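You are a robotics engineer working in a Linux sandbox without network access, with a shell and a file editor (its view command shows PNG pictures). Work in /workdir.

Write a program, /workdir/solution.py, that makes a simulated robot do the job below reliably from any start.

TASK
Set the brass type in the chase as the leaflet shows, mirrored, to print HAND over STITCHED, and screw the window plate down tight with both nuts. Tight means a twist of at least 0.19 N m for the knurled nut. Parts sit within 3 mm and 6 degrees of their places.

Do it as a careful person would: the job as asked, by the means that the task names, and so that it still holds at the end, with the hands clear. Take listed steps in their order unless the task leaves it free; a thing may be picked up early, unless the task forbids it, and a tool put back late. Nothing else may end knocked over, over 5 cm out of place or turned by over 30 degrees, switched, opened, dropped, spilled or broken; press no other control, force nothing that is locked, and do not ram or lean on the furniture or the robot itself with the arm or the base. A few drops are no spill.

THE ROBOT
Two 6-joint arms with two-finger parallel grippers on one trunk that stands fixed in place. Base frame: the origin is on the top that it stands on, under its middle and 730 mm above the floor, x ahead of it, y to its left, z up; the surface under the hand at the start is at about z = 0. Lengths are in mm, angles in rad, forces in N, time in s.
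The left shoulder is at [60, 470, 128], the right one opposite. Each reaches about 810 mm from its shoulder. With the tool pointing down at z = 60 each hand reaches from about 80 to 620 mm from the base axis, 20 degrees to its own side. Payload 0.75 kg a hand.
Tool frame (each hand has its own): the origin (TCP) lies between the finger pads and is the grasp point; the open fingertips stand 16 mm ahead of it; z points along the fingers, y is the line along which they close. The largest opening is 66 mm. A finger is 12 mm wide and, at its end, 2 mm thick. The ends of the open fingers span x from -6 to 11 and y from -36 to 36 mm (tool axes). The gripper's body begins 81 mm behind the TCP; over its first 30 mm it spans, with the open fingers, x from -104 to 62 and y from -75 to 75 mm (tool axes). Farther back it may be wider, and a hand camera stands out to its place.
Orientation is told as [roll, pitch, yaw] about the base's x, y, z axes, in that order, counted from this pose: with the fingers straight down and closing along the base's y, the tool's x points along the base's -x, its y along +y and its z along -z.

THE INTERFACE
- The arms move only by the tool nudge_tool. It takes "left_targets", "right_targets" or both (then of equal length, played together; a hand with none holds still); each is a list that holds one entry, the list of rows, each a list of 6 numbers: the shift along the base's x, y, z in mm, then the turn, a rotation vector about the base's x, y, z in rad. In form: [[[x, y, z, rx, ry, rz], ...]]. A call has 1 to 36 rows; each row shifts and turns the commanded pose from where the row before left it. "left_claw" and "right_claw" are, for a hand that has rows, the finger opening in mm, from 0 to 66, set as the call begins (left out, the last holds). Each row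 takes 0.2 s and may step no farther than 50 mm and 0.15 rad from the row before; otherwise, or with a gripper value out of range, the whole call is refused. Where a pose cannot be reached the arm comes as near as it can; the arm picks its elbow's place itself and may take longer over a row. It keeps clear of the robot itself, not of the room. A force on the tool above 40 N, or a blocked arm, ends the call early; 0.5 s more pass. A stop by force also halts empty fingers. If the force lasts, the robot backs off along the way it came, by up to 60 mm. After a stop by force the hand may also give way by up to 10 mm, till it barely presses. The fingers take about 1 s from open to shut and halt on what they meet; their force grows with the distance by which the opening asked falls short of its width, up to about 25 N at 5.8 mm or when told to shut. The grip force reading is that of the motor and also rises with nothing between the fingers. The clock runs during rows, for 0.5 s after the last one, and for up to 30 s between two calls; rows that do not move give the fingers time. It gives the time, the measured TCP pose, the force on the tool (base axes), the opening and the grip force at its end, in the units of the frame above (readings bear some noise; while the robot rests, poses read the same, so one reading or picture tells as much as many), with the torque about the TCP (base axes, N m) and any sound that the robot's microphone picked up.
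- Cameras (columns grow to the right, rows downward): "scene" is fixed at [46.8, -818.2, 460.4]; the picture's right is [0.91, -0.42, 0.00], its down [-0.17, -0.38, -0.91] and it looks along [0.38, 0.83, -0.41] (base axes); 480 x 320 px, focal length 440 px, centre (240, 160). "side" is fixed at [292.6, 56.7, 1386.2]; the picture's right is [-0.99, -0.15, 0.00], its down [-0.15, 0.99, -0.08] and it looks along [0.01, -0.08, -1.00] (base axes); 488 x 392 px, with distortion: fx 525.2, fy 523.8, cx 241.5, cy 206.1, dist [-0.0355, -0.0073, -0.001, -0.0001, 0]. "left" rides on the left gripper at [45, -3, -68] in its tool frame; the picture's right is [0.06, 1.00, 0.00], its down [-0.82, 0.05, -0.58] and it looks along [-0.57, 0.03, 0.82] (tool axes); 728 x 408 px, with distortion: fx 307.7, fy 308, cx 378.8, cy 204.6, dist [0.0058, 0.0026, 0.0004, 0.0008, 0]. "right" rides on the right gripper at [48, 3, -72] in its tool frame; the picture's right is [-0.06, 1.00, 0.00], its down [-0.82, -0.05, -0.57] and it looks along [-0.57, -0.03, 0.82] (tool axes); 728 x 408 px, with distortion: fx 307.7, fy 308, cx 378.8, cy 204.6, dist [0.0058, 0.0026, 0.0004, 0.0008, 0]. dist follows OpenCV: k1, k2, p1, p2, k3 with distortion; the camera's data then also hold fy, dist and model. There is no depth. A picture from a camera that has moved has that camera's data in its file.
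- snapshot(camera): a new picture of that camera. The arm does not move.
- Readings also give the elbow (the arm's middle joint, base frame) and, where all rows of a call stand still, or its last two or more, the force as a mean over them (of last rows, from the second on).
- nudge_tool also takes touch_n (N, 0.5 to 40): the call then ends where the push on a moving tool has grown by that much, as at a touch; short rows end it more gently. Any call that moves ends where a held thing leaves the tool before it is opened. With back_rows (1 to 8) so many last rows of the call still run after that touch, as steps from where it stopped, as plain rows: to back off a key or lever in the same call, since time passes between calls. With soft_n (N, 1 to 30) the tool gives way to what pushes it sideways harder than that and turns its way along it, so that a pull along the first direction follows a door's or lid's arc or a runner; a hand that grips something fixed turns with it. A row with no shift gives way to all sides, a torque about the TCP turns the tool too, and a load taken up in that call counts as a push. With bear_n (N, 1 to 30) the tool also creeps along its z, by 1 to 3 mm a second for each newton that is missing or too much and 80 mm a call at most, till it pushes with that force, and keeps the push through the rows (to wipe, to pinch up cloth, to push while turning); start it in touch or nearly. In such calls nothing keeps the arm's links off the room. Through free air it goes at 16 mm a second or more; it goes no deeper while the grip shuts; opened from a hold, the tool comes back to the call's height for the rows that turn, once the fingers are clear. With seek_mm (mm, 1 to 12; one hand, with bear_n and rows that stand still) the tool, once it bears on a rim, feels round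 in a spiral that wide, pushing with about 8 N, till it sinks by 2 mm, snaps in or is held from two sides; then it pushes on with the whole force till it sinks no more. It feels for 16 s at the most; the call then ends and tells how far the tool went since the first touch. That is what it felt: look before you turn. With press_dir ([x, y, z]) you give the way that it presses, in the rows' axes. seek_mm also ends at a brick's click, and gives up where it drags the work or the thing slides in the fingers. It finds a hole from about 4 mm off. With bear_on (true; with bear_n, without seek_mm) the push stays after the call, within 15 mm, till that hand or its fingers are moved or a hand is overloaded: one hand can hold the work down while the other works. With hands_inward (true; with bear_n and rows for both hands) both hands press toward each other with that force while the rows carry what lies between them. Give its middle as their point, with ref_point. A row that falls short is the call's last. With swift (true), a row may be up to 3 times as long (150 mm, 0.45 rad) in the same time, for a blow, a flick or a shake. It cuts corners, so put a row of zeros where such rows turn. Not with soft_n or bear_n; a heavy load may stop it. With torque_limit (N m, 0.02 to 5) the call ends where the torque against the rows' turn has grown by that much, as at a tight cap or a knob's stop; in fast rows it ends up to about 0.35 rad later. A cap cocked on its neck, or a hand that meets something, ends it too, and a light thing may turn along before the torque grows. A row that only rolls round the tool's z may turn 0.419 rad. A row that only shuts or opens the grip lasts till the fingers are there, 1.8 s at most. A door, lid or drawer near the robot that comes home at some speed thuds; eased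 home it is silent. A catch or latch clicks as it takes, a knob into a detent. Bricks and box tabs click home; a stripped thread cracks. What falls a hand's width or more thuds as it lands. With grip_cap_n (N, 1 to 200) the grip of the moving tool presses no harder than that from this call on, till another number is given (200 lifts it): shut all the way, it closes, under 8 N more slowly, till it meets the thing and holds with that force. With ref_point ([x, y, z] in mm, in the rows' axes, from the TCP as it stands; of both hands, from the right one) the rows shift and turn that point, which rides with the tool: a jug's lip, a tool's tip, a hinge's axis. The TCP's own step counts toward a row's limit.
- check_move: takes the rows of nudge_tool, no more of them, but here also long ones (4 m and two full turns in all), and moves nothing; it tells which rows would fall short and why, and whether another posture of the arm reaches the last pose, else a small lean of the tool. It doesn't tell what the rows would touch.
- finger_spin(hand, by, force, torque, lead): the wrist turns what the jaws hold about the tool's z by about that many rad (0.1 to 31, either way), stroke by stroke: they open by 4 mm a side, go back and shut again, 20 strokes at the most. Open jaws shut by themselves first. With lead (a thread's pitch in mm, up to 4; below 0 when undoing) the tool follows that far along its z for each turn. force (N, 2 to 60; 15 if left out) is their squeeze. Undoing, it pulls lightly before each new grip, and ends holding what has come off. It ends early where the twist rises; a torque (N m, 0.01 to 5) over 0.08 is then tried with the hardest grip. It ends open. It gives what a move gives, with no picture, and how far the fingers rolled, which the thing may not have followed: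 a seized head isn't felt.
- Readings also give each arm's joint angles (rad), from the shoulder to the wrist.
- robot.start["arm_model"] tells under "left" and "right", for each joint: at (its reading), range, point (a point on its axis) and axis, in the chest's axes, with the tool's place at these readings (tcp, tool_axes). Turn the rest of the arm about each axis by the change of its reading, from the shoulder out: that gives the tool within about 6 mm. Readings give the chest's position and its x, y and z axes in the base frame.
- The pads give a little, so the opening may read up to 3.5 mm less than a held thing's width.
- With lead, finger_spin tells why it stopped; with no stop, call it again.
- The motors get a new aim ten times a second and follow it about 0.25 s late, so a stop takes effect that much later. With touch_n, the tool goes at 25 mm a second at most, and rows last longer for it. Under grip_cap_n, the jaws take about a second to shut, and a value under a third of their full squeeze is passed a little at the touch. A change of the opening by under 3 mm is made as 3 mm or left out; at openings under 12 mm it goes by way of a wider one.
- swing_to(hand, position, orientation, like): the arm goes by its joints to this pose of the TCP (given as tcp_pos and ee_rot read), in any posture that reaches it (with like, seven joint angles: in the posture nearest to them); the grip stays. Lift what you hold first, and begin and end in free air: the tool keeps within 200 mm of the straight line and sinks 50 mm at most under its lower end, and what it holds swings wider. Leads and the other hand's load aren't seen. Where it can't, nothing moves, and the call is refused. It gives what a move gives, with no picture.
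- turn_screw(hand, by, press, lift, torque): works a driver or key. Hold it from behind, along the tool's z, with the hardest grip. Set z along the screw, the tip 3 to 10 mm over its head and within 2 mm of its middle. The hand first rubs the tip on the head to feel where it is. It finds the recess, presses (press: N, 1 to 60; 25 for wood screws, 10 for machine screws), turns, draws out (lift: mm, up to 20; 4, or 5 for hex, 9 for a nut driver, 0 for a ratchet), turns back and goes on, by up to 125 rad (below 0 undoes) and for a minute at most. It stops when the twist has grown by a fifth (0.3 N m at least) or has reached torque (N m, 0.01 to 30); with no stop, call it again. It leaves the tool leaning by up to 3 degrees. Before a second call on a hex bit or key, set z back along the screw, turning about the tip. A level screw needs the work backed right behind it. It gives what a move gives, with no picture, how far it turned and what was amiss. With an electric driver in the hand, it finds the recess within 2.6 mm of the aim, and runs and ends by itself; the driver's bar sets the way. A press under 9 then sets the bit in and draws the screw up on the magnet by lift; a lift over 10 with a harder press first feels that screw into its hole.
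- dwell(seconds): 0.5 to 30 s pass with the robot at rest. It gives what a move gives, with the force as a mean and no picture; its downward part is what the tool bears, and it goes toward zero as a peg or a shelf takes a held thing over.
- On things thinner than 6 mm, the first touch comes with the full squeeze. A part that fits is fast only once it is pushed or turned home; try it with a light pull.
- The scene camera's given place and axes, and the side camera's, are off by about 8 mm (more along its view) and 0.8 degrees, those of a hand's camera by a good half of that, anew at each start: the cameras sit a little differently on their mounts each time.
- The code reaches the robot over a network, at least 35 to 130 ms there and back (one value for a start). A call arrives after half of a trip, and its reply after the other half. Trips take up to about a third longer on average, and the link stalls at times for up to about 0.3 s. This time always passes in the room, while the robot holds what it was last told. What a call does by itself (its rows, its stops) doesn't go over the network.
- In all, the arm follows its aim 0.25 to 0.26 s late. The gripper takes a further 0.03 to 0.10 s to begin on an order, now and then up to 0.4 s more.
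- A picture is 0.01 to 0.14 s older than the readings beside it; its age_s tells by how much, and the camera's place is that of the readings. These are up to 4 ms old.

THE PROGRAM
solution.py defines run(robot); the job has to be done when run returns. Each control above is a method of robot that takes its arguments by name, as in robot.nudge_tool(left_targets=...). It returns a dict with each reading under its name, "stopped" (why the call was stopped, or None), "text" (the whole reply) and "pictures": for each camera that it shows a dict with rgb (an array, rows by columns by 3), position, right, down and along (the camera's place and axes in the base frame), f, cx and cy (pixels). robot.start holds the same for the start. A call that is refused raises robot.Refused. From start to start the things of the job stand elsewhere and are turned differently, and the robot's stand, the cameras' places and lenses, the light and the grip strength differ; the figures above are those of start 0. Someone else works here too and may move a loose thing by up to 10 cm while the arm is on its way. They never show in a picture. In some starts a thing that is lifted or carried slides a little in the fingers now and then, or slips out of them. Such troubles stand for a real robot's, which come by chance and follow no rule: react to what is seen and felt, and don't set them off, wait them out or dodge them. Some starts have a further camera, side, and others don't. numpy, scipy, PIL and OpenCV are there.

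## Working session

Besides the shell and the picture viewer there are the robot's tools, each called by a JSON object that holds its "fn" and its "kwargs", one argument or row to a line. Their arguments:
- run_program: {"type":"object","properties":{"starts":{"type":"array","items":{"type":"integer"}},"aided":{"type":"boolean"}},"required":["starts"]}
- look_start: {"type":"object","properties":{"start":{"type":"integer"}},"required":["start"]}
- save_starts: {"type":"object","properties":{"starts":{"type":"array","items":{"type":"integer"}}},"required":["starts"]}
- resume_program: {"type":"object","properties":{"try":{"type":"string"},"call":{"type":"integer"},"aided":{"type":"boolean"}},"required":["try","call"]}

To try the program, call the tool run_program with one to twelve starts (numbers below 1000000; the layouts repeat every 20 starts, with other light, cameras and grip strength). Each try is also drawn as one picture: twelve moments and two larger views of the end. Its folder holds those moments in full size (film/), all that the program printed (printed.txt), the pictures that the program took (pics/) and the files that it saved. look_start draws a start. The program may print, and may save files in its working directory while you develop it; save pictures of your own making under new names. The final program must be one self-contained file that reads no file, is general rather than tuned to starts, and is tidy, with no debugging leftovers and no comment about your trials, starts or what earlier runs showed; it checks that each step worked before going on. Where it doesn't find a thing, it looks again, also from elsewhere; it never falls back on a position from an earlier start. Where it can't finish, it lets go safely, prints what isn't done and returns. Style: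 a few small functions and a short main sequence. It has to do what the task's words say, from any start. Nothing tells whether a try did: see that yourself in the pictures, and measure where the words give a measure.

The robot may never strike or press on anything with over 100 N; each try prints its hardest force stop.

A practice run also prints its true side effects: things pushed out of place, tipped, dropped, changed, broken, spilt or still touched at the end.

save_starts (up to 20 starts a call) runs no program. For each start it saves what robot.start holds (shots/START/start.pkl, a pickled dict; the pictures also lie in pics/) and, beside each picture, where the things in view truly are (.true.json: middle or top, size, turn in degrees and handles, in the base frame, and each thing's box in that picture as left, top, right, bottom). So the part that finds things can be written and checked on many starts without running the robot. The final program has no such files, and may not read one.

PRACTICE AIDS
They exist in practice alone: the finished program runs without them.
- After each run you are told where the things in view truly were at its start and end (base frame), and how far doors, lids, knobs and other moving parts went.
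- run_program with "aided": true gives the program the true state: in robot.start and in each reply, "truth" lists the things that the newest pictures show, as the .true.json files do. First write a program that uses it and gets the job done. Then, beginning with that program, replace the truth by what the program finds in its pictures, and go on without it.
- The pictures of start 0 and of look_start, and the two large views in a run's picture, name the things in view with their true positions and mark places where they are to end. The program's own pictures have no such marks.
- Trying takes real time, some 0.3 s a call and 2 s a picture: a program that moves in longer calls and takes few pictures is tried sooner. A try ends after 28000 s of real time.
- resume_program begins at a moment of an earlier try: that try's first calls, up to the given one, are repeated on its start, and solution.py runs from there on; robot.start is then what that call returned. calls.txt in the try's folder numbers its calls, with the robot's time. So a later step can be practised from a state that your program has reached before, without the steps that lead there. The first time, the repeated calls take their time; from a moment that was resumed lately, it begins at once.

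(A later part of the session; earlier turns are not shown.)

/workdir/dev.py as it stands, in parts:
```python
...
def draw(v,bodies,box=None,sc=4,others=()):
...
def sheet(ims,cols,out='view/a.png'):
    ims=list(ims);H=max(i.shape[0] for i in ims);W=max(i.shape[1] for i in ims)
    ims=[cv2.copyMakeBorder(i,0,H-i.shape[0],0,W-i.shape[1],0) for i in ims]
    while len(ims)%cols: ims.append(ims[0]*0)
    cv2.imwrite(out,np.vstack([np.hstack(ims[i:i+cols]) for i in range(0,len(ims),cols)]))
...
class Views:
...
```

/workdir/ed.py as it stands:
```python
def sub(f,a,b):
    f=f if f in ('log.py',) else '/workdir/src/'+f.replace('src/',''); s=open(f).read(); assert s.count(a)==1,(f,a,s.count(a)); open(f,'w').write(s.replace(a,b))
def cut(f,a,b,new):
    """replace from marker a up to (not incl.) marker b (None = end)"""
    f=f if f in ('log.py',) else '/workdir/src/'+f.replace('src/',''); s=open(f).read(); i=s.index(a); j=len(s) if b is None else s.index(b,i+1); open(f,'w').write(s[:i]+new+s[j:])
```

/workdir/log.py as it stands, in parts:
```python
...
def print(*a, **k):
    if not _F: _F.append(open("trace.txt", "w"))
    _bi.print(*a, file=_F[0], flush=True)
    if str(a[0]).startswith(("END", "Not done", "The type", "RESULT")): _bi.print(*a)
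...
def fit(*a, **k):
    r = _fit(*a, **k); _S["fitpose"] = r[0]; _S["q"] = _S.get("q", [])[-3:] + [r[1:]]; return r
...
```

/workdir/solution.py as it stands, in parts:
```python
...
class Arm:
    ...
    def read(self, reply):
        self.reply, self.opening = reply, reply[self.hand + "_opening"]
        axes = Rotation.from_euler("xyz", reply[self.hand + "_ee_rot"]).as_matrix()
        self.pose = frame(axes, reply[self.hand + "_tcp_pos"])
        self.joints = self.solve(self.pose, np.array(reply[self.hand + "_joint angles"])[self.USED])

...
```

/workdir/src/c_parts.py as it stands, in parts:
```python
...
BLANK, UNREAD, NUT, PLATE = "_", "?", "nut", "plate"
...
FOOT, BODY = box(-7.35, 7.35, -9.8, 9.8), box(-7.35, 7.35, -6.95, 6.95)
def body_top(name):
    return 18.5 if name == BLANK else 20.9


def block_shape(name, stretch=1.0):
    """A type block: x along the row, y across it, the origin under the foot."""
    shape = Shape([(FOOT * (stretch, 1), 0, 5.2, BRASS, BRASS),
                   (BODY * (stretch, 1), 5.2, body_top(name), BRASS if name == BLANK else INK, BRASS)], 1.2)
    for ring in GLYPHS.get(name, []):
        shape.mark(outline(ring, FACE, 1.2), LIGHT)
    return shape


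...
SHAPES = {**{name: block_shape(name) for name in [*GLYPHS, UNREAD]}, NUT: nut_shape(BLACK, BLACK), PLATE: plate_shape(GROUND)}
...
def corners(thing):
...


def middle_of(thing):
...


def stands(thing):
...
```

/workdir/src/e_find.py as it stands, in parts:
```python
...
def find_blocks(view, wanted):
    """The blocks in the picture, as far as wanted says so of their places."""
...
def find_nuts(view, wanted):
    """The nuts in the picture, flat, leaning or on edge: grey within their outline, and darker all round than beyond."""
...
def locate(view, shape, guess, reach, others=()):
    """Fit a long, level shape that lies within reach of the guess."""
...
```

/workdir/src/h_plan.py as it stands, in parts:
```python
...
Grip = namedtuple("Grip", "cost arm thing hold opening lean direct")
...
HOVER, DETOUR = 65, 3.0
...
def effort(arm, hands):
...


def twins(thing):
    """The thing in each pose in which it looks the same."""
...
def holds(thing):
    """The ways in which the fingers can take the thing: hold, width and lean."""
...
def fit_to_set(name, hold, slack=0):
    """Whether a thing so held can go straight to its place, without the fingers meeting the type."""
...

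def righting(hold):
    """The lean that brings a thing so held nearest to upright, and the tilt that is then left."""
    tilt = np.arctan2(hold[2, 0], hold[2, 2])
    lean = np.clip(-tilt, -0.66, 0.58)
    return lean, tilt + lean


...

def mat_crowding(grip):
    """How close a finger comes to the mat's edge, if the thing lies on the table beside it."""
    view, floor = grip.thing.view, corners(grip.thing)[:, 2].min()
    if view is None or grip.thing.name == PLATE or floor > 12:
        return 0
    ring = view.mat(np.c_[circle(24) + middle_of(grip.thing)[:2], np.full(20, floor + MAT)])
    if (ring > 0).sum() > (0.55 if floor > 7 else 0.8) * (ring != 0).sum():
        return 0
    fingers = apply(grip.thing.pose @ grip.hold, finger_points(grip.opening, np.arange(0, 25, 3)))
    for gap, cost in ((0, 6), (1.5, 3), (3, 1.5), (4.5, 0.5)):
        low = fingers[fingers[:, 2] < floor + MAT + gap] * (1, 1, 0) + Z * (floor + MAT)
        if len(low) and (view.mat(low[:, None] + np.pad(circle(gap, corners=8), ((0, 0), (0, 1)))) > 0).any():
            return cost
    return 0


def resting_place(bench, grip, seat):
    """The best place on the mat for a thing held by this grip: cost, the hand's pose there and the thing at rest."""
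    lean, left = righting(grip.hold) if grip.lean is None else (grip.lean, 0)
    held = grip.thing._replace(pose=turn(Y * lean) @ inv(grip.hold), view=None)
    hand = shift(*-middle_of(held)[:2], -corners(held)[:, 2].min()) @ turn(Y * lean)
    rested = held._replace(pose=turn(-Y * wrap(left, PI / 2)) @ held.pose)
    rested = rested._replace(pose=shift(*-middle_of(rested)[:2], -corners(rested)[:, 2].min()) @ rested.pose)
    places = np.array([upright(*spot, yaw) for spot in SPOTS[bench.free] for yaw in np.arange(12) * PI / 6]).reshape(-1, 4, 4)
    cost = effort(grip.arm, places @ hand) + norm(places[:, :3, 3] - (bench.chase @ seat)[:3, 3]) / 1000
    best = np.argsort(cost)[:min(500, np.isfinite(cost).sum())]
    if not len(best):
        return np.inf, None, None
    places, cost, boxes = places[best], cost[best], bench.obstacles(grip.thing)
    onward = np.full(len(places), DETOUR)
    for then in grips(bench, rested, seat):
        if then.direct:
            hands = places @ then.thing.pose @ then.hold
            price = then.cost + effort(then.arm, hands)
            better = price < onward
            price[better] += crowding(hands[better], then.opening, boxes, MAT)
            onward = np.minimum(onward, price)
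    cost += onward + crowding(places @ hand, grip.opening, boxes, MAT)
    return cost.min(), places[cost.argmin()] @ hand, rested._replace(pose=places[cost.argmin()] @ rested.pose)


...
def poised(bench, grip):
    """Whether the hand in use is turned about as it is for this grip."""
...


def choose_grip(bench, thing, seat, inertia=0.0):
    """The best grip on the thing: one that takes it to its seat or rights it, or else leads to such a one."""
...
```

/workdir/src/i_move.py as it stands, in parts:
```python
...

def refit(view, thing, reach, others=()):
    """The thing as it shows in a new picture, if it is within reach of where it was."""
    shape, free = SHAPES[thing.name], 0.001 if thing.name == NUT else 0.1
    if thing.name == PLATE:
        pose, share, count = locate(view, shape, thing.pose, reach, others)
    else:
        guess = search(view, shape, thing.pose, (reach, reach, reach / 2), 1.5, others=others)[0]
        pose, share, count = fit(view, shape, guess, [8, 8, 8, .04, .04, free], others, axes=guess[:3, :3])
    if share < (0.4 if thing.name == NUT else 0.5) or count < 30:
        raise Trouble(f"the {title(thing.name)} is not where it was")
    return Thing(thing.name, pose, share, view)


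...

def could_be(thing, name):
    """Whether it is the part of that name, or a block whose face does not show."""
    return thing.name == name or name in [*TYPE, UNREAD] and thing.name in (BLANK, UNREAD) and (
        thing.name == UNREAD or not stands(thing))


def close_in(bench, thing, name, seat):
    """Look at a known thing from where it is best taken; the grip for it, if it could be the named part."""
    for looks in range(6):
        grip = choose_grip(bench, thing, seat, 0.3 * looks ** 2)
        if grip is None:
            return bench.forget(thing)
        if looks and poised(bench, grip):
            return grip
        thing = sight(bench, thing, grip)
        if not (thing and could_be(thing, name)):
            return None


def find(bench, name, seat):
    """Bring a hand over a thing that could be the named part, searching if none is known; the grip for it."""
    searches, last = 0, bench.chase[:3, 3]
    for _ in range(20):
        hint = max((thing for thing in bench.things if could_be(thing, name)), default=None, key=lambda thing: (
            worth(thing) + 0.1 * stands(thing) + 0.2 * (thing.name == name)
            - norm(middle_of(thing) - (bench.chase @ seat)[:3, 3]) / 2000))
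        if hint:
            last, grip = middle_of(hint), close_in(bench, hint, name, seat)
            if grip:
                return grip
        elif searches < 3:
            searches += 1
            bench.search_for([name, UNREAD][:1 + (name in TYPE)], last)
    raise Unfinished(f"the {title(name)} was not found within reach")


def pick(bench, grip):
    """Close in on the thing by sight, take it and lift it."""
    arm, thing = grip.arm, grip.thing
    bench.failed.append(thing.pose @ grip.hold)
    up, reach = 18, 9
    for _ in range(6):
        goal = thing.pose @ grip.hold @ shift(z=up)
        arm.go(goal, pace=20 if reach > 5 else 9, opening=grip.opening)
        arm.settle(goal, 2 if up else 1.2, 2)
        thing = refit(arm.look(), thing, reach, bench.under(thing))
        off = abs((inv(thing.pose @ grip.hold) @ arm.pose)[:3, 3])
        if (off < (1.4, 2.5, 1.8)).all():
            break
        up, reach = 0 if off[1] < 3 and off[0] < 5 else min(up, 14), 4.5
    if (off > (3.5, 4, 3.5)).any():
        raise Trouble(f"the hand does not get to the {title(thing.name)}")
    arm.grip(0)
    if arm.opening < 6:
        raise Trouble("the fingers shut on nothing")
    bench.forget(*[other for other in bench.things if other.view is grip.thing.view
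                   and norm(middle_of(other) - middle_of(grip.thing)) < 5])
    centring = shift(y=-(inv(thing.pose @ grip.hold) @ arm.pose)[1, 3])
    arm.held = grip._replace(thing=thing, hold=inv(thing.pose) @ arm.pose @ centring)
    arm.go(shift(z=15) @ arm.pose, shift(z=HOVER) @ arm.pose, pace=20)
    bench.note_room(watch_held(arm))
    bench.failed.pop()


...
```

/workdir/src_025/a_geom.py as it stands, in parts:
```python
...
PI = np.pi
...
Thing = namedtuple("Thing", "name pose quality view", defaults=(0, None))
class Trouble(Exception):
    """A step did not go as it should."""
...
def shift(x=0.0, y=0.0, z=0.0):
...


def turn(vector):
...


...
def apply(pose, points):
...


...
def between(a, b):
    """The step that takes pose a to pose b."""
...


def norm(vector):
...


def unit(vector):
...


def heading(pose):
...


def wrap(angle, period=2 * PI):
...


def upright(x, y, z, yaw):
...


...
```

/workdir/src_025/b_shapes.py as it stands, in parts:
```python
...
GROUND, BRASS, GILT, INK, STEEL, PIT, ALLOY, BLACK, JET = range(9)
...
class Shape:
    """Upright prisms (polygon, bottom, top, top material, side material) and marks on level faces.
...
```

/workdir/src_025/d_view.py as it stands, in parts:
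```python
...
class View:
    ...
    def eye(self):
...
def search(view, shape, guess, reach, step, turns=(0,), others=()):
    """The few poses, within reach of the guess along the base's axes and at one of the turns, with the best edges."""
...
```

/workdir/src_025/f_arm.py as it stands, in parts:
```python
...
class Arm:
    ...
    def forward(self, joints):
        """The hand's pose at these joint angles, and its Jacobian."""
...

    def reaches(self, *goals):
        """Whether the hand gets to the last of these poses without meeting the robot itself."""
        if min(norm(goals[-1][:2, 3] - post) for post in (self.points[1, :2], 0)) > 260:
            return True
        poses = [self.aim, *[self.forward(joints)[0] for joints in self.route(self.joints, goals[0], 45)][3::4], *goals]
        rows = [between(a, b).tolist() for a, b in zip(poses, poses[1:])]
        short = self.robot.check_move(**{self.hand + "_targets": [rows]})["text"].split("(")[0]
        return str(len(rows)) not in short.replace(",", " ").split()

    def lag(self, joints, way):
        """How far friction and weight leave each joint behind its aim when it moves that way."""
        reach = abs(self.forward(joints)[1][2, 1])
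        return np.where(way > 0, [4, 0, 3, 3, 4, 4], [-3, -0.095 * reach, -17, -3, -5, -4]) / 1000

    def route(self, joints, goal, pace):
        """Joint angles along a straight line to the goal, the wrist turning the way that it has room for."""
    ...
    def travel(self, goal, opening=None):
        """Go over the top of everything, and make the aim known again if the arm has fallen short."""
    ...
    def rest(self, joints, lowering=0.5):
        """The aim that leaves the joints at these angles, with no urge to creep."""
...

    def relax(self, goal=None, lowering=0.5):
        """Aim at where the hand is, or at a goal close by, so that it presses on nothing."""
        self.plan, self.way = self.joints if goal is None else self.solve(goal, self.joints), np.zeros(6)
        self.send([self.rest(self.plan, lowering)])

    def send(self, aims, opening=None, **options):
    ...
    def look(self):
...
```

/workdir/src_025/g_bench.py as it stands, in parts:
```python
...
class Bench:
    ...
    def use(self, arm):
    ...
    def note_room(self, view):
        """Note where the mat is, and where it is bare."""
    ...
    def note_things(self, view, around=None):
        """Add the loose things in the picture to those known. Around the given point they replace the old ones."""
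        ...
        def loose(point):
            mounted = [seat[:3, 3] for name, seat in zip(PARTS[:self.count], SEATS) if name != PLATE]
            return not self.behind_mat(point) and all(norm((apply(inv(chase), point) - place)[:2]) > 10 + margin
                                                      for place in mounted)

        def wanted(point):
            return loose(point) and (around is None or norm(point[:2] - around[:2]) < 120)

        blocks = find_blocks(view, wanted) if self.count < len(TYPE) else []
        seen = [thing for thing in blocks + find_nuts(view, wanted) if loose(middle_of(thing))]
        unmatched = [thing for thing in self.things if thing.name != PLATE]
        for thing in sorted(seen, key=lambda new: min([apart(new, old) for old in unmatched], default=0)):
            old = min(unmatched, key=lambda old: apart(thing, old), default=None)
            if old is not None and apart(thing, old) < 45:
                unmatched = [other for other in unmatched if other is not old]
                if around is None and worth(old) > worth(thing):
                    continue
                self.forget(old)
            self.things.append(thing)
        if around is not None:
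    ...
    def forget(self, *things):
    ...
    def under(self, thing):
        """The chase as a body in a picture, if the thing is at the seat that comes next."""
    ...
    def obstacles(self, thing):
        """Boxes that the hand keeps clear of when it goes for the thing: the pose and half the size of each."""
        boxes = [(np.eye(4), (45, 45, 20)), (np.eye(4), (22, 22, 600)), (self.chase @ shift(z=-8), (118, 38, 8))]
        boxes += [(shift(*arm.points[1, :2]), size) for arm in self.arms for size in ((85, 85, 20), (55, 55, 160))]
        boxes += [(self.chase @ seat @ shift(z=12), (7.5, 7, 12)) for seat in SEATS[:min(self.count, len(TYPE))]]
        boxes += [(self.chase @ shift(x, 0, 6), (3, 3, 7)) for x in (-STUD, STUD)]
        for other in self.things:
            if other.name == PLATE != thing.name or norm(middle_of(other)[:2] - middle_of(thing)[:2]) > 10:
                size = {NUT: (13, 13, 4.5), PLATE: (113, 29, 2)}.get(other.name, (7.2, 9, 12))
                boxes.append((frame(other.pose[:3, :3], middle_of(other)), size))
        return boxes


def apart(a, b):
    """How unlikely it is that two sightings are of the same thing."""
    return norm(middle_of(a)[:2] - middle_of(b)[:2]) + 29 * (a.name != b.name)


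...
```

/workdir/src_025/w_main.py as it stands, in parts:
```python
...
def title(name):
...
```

```bash
cd /workdir && cp -r src src_029 && cat ed.py && cat > /tmp/e.py <<'E'
from ed import *
sub('c_parts.py','''    shape = Shape([(FOOT * (stretch, 1), 0, 5.2, BRASS, BRASS),
                   (BODY * (stretch, 1), 5.2, body_top(name), BRASS if name == BLANK else INK, BRASS)], 1.2)''',
'''    top = {BLANK: BRASS, UNREAD: GROUND}.get(name, INK)
    shape = Shape([(FOOT * (stretch, 1), 0, 5.2, BRASS, BRASS), (BODY * (stretch, 1), 5.2, body_top(name), top, BRASS)], 1.2)''')
cut('f_arm.py','    def reaches(','    def lag(','''    def reaches(self, *goals):
        """Whether the hand gets to the last of these poses without meeting the robot, once the other arm is away."""
        if min(norm(apply(goals[-1], [0 * Z, 150 * Z])[:, :2] - post).min() for post in (self.points[1, :2], 0)) > 260:
            return True
        poses = [self.aim, *[self.forward(joints)[0] for joints in self.route(self.joints, goals[0], 45)][3::4], *goals]
        rows = [between(a, b).tolist() for a, b in zip(poses, poses[1:])]
        text = self.robot.check_move(**{self.hand + "_targets": [rows]})["text"]
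        return "other arm" in text or str(len(rows)) not in text.split("(")[0].replace(",", " ").split()

''')
sub('g_bench.py','''        boxes = [(np.eye(4), (45, 45, 20)), (np.eye(4), (22, 22, 600)), (self.chase @ shift(z=-8), (118, 38, 8))]
        boxes += [(shift(*arm.points[1, :2]), size) for arm in self.arms for size in ((85, 85, 20), (55, 55, 160))]
''','''        posts = [(0, 0, 43, 38), (0, 0, 22, 110)]  # the robot's mast and the bases of its arms: place, radius, height
        posts += [(*arm.points[1, :2], *size) for arm in self.arms for size in ((100, 13), (62, 160))]
        boxes = [(upright(x, y, 0, k * PI / 4), (r, 0.41 * r, height)) for x, y, r, height in posts for k in range(4)]
        boxes += [(self.chase @ shift(z=-8), (118, 38, 8))]
''')
cut('h_plan.py','def righting(','def mat_crowding','''def righting(name, hold):
    """The lean that brings a thing so held nearest to upright, or a block from its head to its side; the tilt left."""
    tilt = np.arctan2(hold[2, 0], hold[2, 2])
    lean = np.clip(-tilt, -0.66, 0.58)
    return lean, tilt + lean - PI / 2 * (tilt > 2.45 and name != NUT)


def grips(bench, thing, seat):
    """All grips on the thing, with what each costs apart from reaching it."""
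    for twin in twins(thing):
        for hold, width, lean in holds(twin):
            left = righting(thing.name, hold)[1]
            tips = 1.0 if thing.name == NUT else 0.55 if twin.pose[2, 2] > -0.7 else 0.8
            rights = abs(hold[2, 1]) < 0.3 and -0.01 < left < tips
            for arm in bench.arms:
                at_seat = effort(arm, bench.chase @ seat @ hold) if fit_to_set(thing.name, hold) else np.inf
                direct = at_seat < np.inf if stands(thing) else rights
                onward = DETOUR if not direct else at_seat + 0.2 * (hold[0, 0] < 0) if stands(thing) else 2 * left
                cost = onward + abs(lean) + abs((twin.pose @ hold)[2, 1]) + 0.05 * (arm is not bench.arm)
                yield Grip(cost, arm, twin, hold, min(width + 14, 66), None if rights else lean, direct)


''')
sub('h_plan.py','righting(grip.hold) if grip.lean','righting(grip.thing.name, grip.hold) if grip.lean')
sub('h_plan.py','turn(-Y * wrap(left, PI / 2)) @ held.pose','turn(-Y * left) @ held.pose')
cut('i_move.py','def refit(','def could_be','''def refit(view, thing, reach, others=(), least=0.5):
    """The thing as it shows in a new picture, if it is within reach of where it was."""
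    shape, free = SHAPES[thing.name], 0.001 if thing.name == NUT else 0.1
    if thing.name == PLATE:
        pose, share, count = locate(view, shape, thing.pose, reach, others)
    else:
        guess = search(view, shape, thing.pose, (reach, reach, min(reach / 2, 9)), 1.5, others=others)[0]
        pose, share, count = fit(view, shape, guess, [8, 8, 8, .04, .04, free], others, axes=guess[:3, :3])
    return Thing(thing.name, pose, share, view) if share >= least - 0.1 * (thing.name == NUT) and count >= 30 else None


def above_table(thing):
    """The thing drawn nearer along the line of sight, if it seems to lie deeper than the table's top."""
    ray = thing.view.eye - middle_of(thing)
    return thing._replace(pose=shift(*ray / ray[2] * max(0, -3 - corners(thing)[:, 2].min())) @ thing.pose)


def sight(bench, hint, grip):
    """Look at a known thing from just above; what really lies there, if anything."""
    bench.use(grip.arm)
    grip.arm.travel(grip.thing.pose @ grip.hold @ shift(-8, 0, HOVER), max(grip.opening, 50))
    view, place = grip.arm.look(), middle_of(hint)
    bench.note_room(view)
    seen = [thing for thing in bench.note_things(view, place) if norm(middle_of(thing)[:2] - place[:2]) < 60]
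    bench.forget(hint)
    like = [thing for thing in seen if could_be(thing, hint.name) or hint.name == UNREAD != NUT != thing.name]
    if hint.name == PLATE or bench.under(hint) and all(apart(thing, hint) > 12 for thing in like):
        faint = refit(view, hint, 36 if hint.name == PLATE else 9, bench.under(hint))
    elif all(norm(middle_of(thing)[:2] - place[:2]) > 30 for thing in seen) and (hint.name == NUT or not stands(hint)):
        faint = refit(view, hint, 24, least=0.7)
    else:
        faint = None
    bench.things += [faint] * bool(faint)
    found = faint or min(like, key=lambda thing: apart(thing, hint), default=None)
    return found and above_table(found)


''')
cut('i_move.py','def close_in(','def find(','''def close_in(bench, thing, name, seat):
    """Look at a known thing from where it is best taken; the grip for it, if it could be the named part."""
    for looks in range(6):
        grip = choose_grip(bench, thing, seat, 0.3 * looks ** 2)
        if grip and looks and poised(bench, grip):
            return grip
        if not grip and looks < 2:  # it may prove to be within reach when seen from nearby
            nearer = shift(*30 * unit(np.r_[(350, 0) - middle_of(thing)[:2], 0]))
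            grip = choose_grip(bench, thing._replace(pose=nearer @ thing.pose, view=None), seat)
        thing = sight(bench, thing, grip) if grip else bench.forget(thing)
        if not (thing and could_be(thing, name)):
            return None


''')
sub('i_move.py','''        thing = refit(arm.look(), thing, reach, bench.under(thing))
''','''        thing = refit(arm.look(), thing, reach, bench.under(thing))
        if not thing:
            raise Trouble(f"the {title(grip.thing.name)} is not where it was")
''')
sub('i_move.py','''    up, reach = 18, 9
''','''    up, reach = 18 if corners(thing)[:, 2].min() > 8 else 25, 9
''')
sub('i_move.py','''    arm.grip(0)
    if arm.opening < 6:
        raise Trouble("the fingers shut''','''    arm.relax(opening=0)
    if arm.opening < 6:
        raise Trouble("the fingers shut''')
sub('f_arm.py','''    def relax(self, goal=None, lowering=0.5):''','''    def relax(self, goal=None, lowering=0.5, opening=None):''')
sub('f_arm.py','''        self.send([self.rest(self.plan, lowering)])''','''        self.send([self.rest(self.plan, lowering)] * (1 if opening is None else 2), opening)''')
E
./py /tmp/e.py; grep -n "forget" src/*.py
```

```text
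def sub(f,a,b):
    f=f if f in ('log.py',) else '/workdir/src/'+f.replace('src/',''); s=open(f).read(); assert s.count(a)==1,(f,a,s.count(a)); open(f,'w').write(s.replace(a,b))
def cut(f,a,b,new):
    """replace from marker a up to (not incl.) marker b (None = end)"""
    f=f if f in ('log.py',) else '/workdir/src/'+f.replace('src/',''); s=open(f).read(); i=s.index(a); j=len(s) if b is None else s.index(b,i+1); open(f,'w').write(s[:i]+new+s[j:])
src/g_bench.py:92:                self.forget(old)
src/g_bench.py:95:            self.forget(*[old for old in unmatched if self.in_plain_sight(old, view)
src/g_bench.py:104:    def forget(self, *things):
src/i_move.py:29:    bench.forget(hint)
src/i_move.py:57:        thing = sight(bench, thing, grip) if grip else bench.forget(thing)
src/i_move.py:100:    bench.forget(*[other for other in bench.things if other.view is grip.thing.view
src/w_main.py:42:            bench.forget(*[thing for thing in bench.things if apart(thing, grip.thing) < 5])
```

```bash
cd /workdir && cat > /tmp/e.py <<'E'
from ed import *
cut('i_move.py','def above_table(','def sight(','')
sub('i_move.py','''    bench.things += [faint] * bool(faint)
    found = faint or min(like, key=lambda thing: apart(thing, hint), default=None)
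    return found and above_table(found)
''','''    if faint:
        like = [above_table(faint)]
        bench.things += like
    bench.failed += [grip.thing.pose @ grip.hold] * (not like)
    return min(like, key=lambda thing: apart(thing, hint), default=None)
''')
sub('g_bench.py','''        seen = [thing for thing in blocks + find_nuts(view, wanted) if loose(middle_of(thing))]
''','''        seen = [thing for thing in blocks + find_nuts(view, wanted) if loose(middle_of(thing))]
        seen = seen if around is None else list(map(above_table, seen))
''')
sub('g_bench.py','''def apart(a, b):''','''def above_table(thing):
    """The thing drawn nearer along the line of sight, if it seems to lie deeper than the table's top."""
    ray = thing.view.eye - middle_of(thing)
    return thing._replace(pose=shift(*ray / ray[2] * max(0, -3 - corners(thing)[:, 2].min())) @ thing.pose)


def apart(a, b):''')
E
./py /tmp/e.py; cat > /tmp/a.py <<'E'
from dev import *
def p(t): return t and "%s~%.1f %s %.2f"%(t.name,t.pose[2,2],np.r_[middle_of(t),np.degrees(heading(t.pose))].round(),t.quality)
ims=[]
V=Views('027_start2')
for a,b in ((24,25),(46,47)):
    h=[above_table(t) for t in find_nuts(V[a],lambda q:True)]; print(list(map(p,h))); v=V[b]
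    t0=time.time(); r=refit(v,h[0],24,least=0); print(b,p(r),time.time()-t0, list(map(p,find_nuts(v,lambda q:True))))
    ims.append(draw(v,[(SHAPES[NUT],r.pose)]))
for run,k,i in (('027_start5',0,20),('027_start13',1,20),('027_start13',2,21),('027_start7',1,20),('027_start11',5,63),('027_start12',2,29)):
    S=pickle.load(open(f'runs/{run}/states.pkl','rb')); V=Views(run); v=V[i]
    c=apply(v.hand,[8,0,-HOVER-11]); h=min((Thing(*t) for t in S[k]['things']),key=lambda t:norm(middle_of(t)-c))
    r=refit(v,h,24,least=0); print(run,i,p(h),'->',p(r),list(map(p,find_blocks(v,lambda q:norm(q[:2]-c[:2])<40))))
    if r: ims.append(draw(v,[(SHAPES[r.name],r.pose)]))
sheet(ims,4)
E
./py /tmp/a.py
```

```text
['nut~0.6 [  86.  341.   13. -178.] 0.97']
25 nut~0.6 [  87.  337.   15. -178.] 0.65 0.23754096031188965 []
['nut~0.0 [ 133. -320.   10. -140.] 0.92']
47 nut~0.0 [ 133. -320.   13. -150.] 0.54 0.21150803565979004 []
027_start5 20 ?~-0.2 [ 280.  408.   -1. -134.] 0.90 -> ?~-0.2 [ 292.  421.   11. -132.] 0.94 []
027_start13 20 *~1.0 [328. 465.   8. 105.] 0.69 -> None []
027_start13 21 _~1.0 [383.   3.  16. 160.] 0.70 -> _~1.0 [380. -23.  15. 165.] 0.35 ['N~1.0 [386. -25.  12. 165.] 0.79']
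027_start7 20 _~-0.2 [317. 272.  10. 144.] 0.66 -> _~-0.2 [335. 269.  26. 146.] 0.46 ['A~1.0 [335. 267.  27. -30.] 0.92']
027_start11 63 _~0.0 [ 231. -375.   37.  133.] 0.73 -> None []
027_start12 29 *~1.0 [414. 364.  -1.  10.] 0.68 -> None []
```

View /workdir/view/a.png

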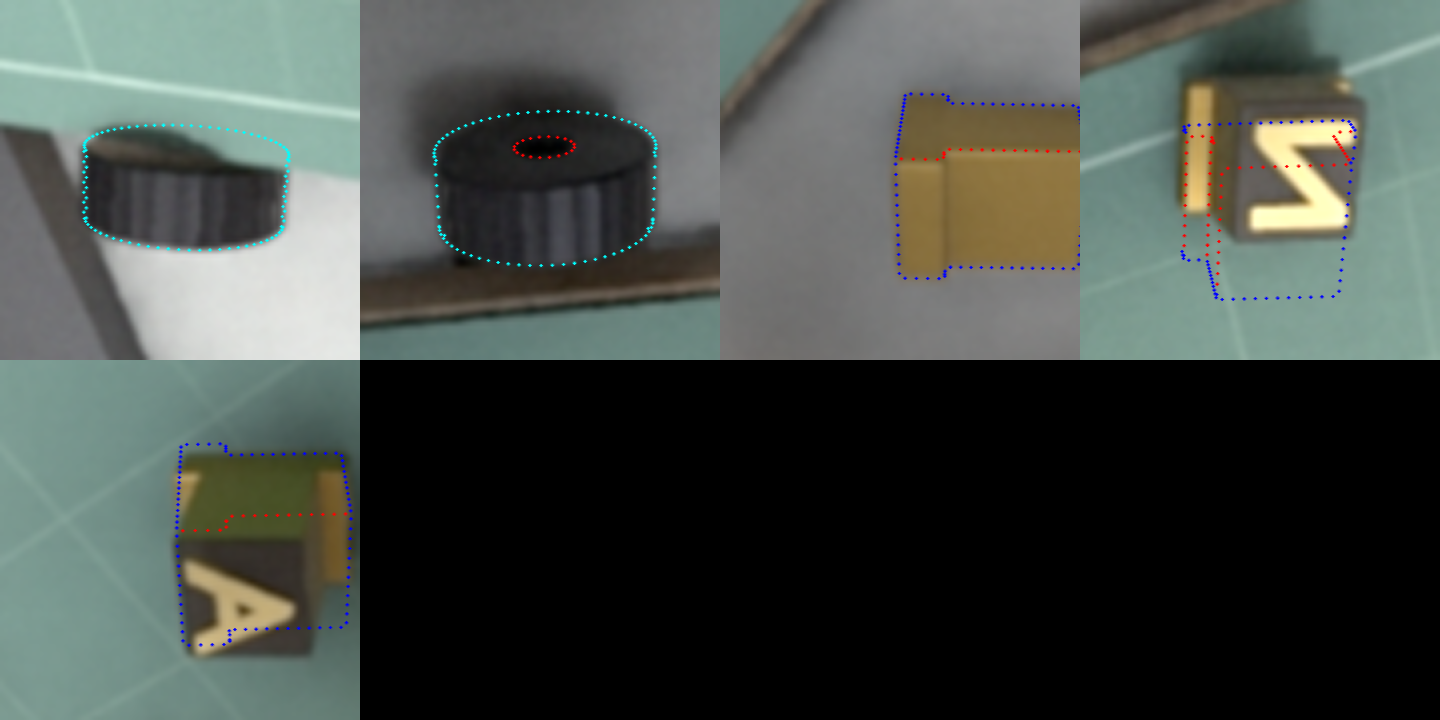

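```bash
cd /workdir && sed -i 's/refit(view, hint, 24, least=0.7)/refit(view, hint, 24, least=0.6)/' src/i_move.py; df -h . | tail -1; free -m; du -sh runs runs/026_start2 runs/026_start2/*; ls runs/026_start2/pics | head -5; ls runs/026_start2/pics | wc -l; ls runs/026_start2/pics | tail -3
```

```text
/dev/vda        252G  3.6G   78G   5% /
               total        used        free      shared  buff/cache   available
Mem:            3984         359        3395          13         458        3625
Swap:              0           0           0
2.0G	runs
000_left.json
000_left.png
000_right.json
000_right.png
000_scene.json
480
892_left.png
970_left.json
970_left.png
```

```bash
cd /workdir && ls runs/026_start2/pics | sort -n | head -14; cat > /tmp/a.py <<'E'
from dev import *
V=Views('026_start2'); import re
fs=sorted(glob.glob('runs/026_start2/pics/*.png'),key=lambda f:int(f.split('/')[-1].split('_')[0]))
fs=[f for f in fs if not f.split('/')[-1].startswith('000')]
print(len(fs),len(V),fs[:4])
for i in (0,5,100,233):
    a=cv2.imdecode(V.L[i]['pic']['rgb'],1); 
    b=cv2.imread(fs[i+2])[...,::-1]; print(i,fs[i+2],a.shape,b.shape,abs(a.astype(int)-b).max())
E
./py /tmp/a.py; /usr/bin/time -v ./py solution.py 2>&1 | grep -E "Maximum res|Elapsed"; python3 -c "
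import resource,time
t=time.time();exec(open('/workdir/solution.py').read());print(resource.getrusage(0).ru_maxrss/1e3,time.time()-t)"
```

```text
000_left.json
000_left.png
000_right.json
000_right.png
000_scene.json
000_scene.png
000_side.json
000_side.png
002_left.json
002_left.png
004_right.json
004_right.png
007_left.json
007_left.png
236 234 ['runs/026_start2/pics/002_left.png', 'runs/026_start2/pics/004_right.png', 'runs/026_start2/pics/007_left.png', 'runs/026_start2/pics/009_left.png']
0 runs/026_start2/pics/007_left.png (408, 728, 3) (408, 728, 3) 0
5 runs/026_start2/pics/018_left.png (408, 728, 3) (408, 728, 3) 0
100 runs/026_start2/pics/346_left.png (408, 728, 3) (408, 728, 3) 0
233 runs/026_start2/pics/1478_left.png (408, 728, 3) (408, 728, 3) 0
```

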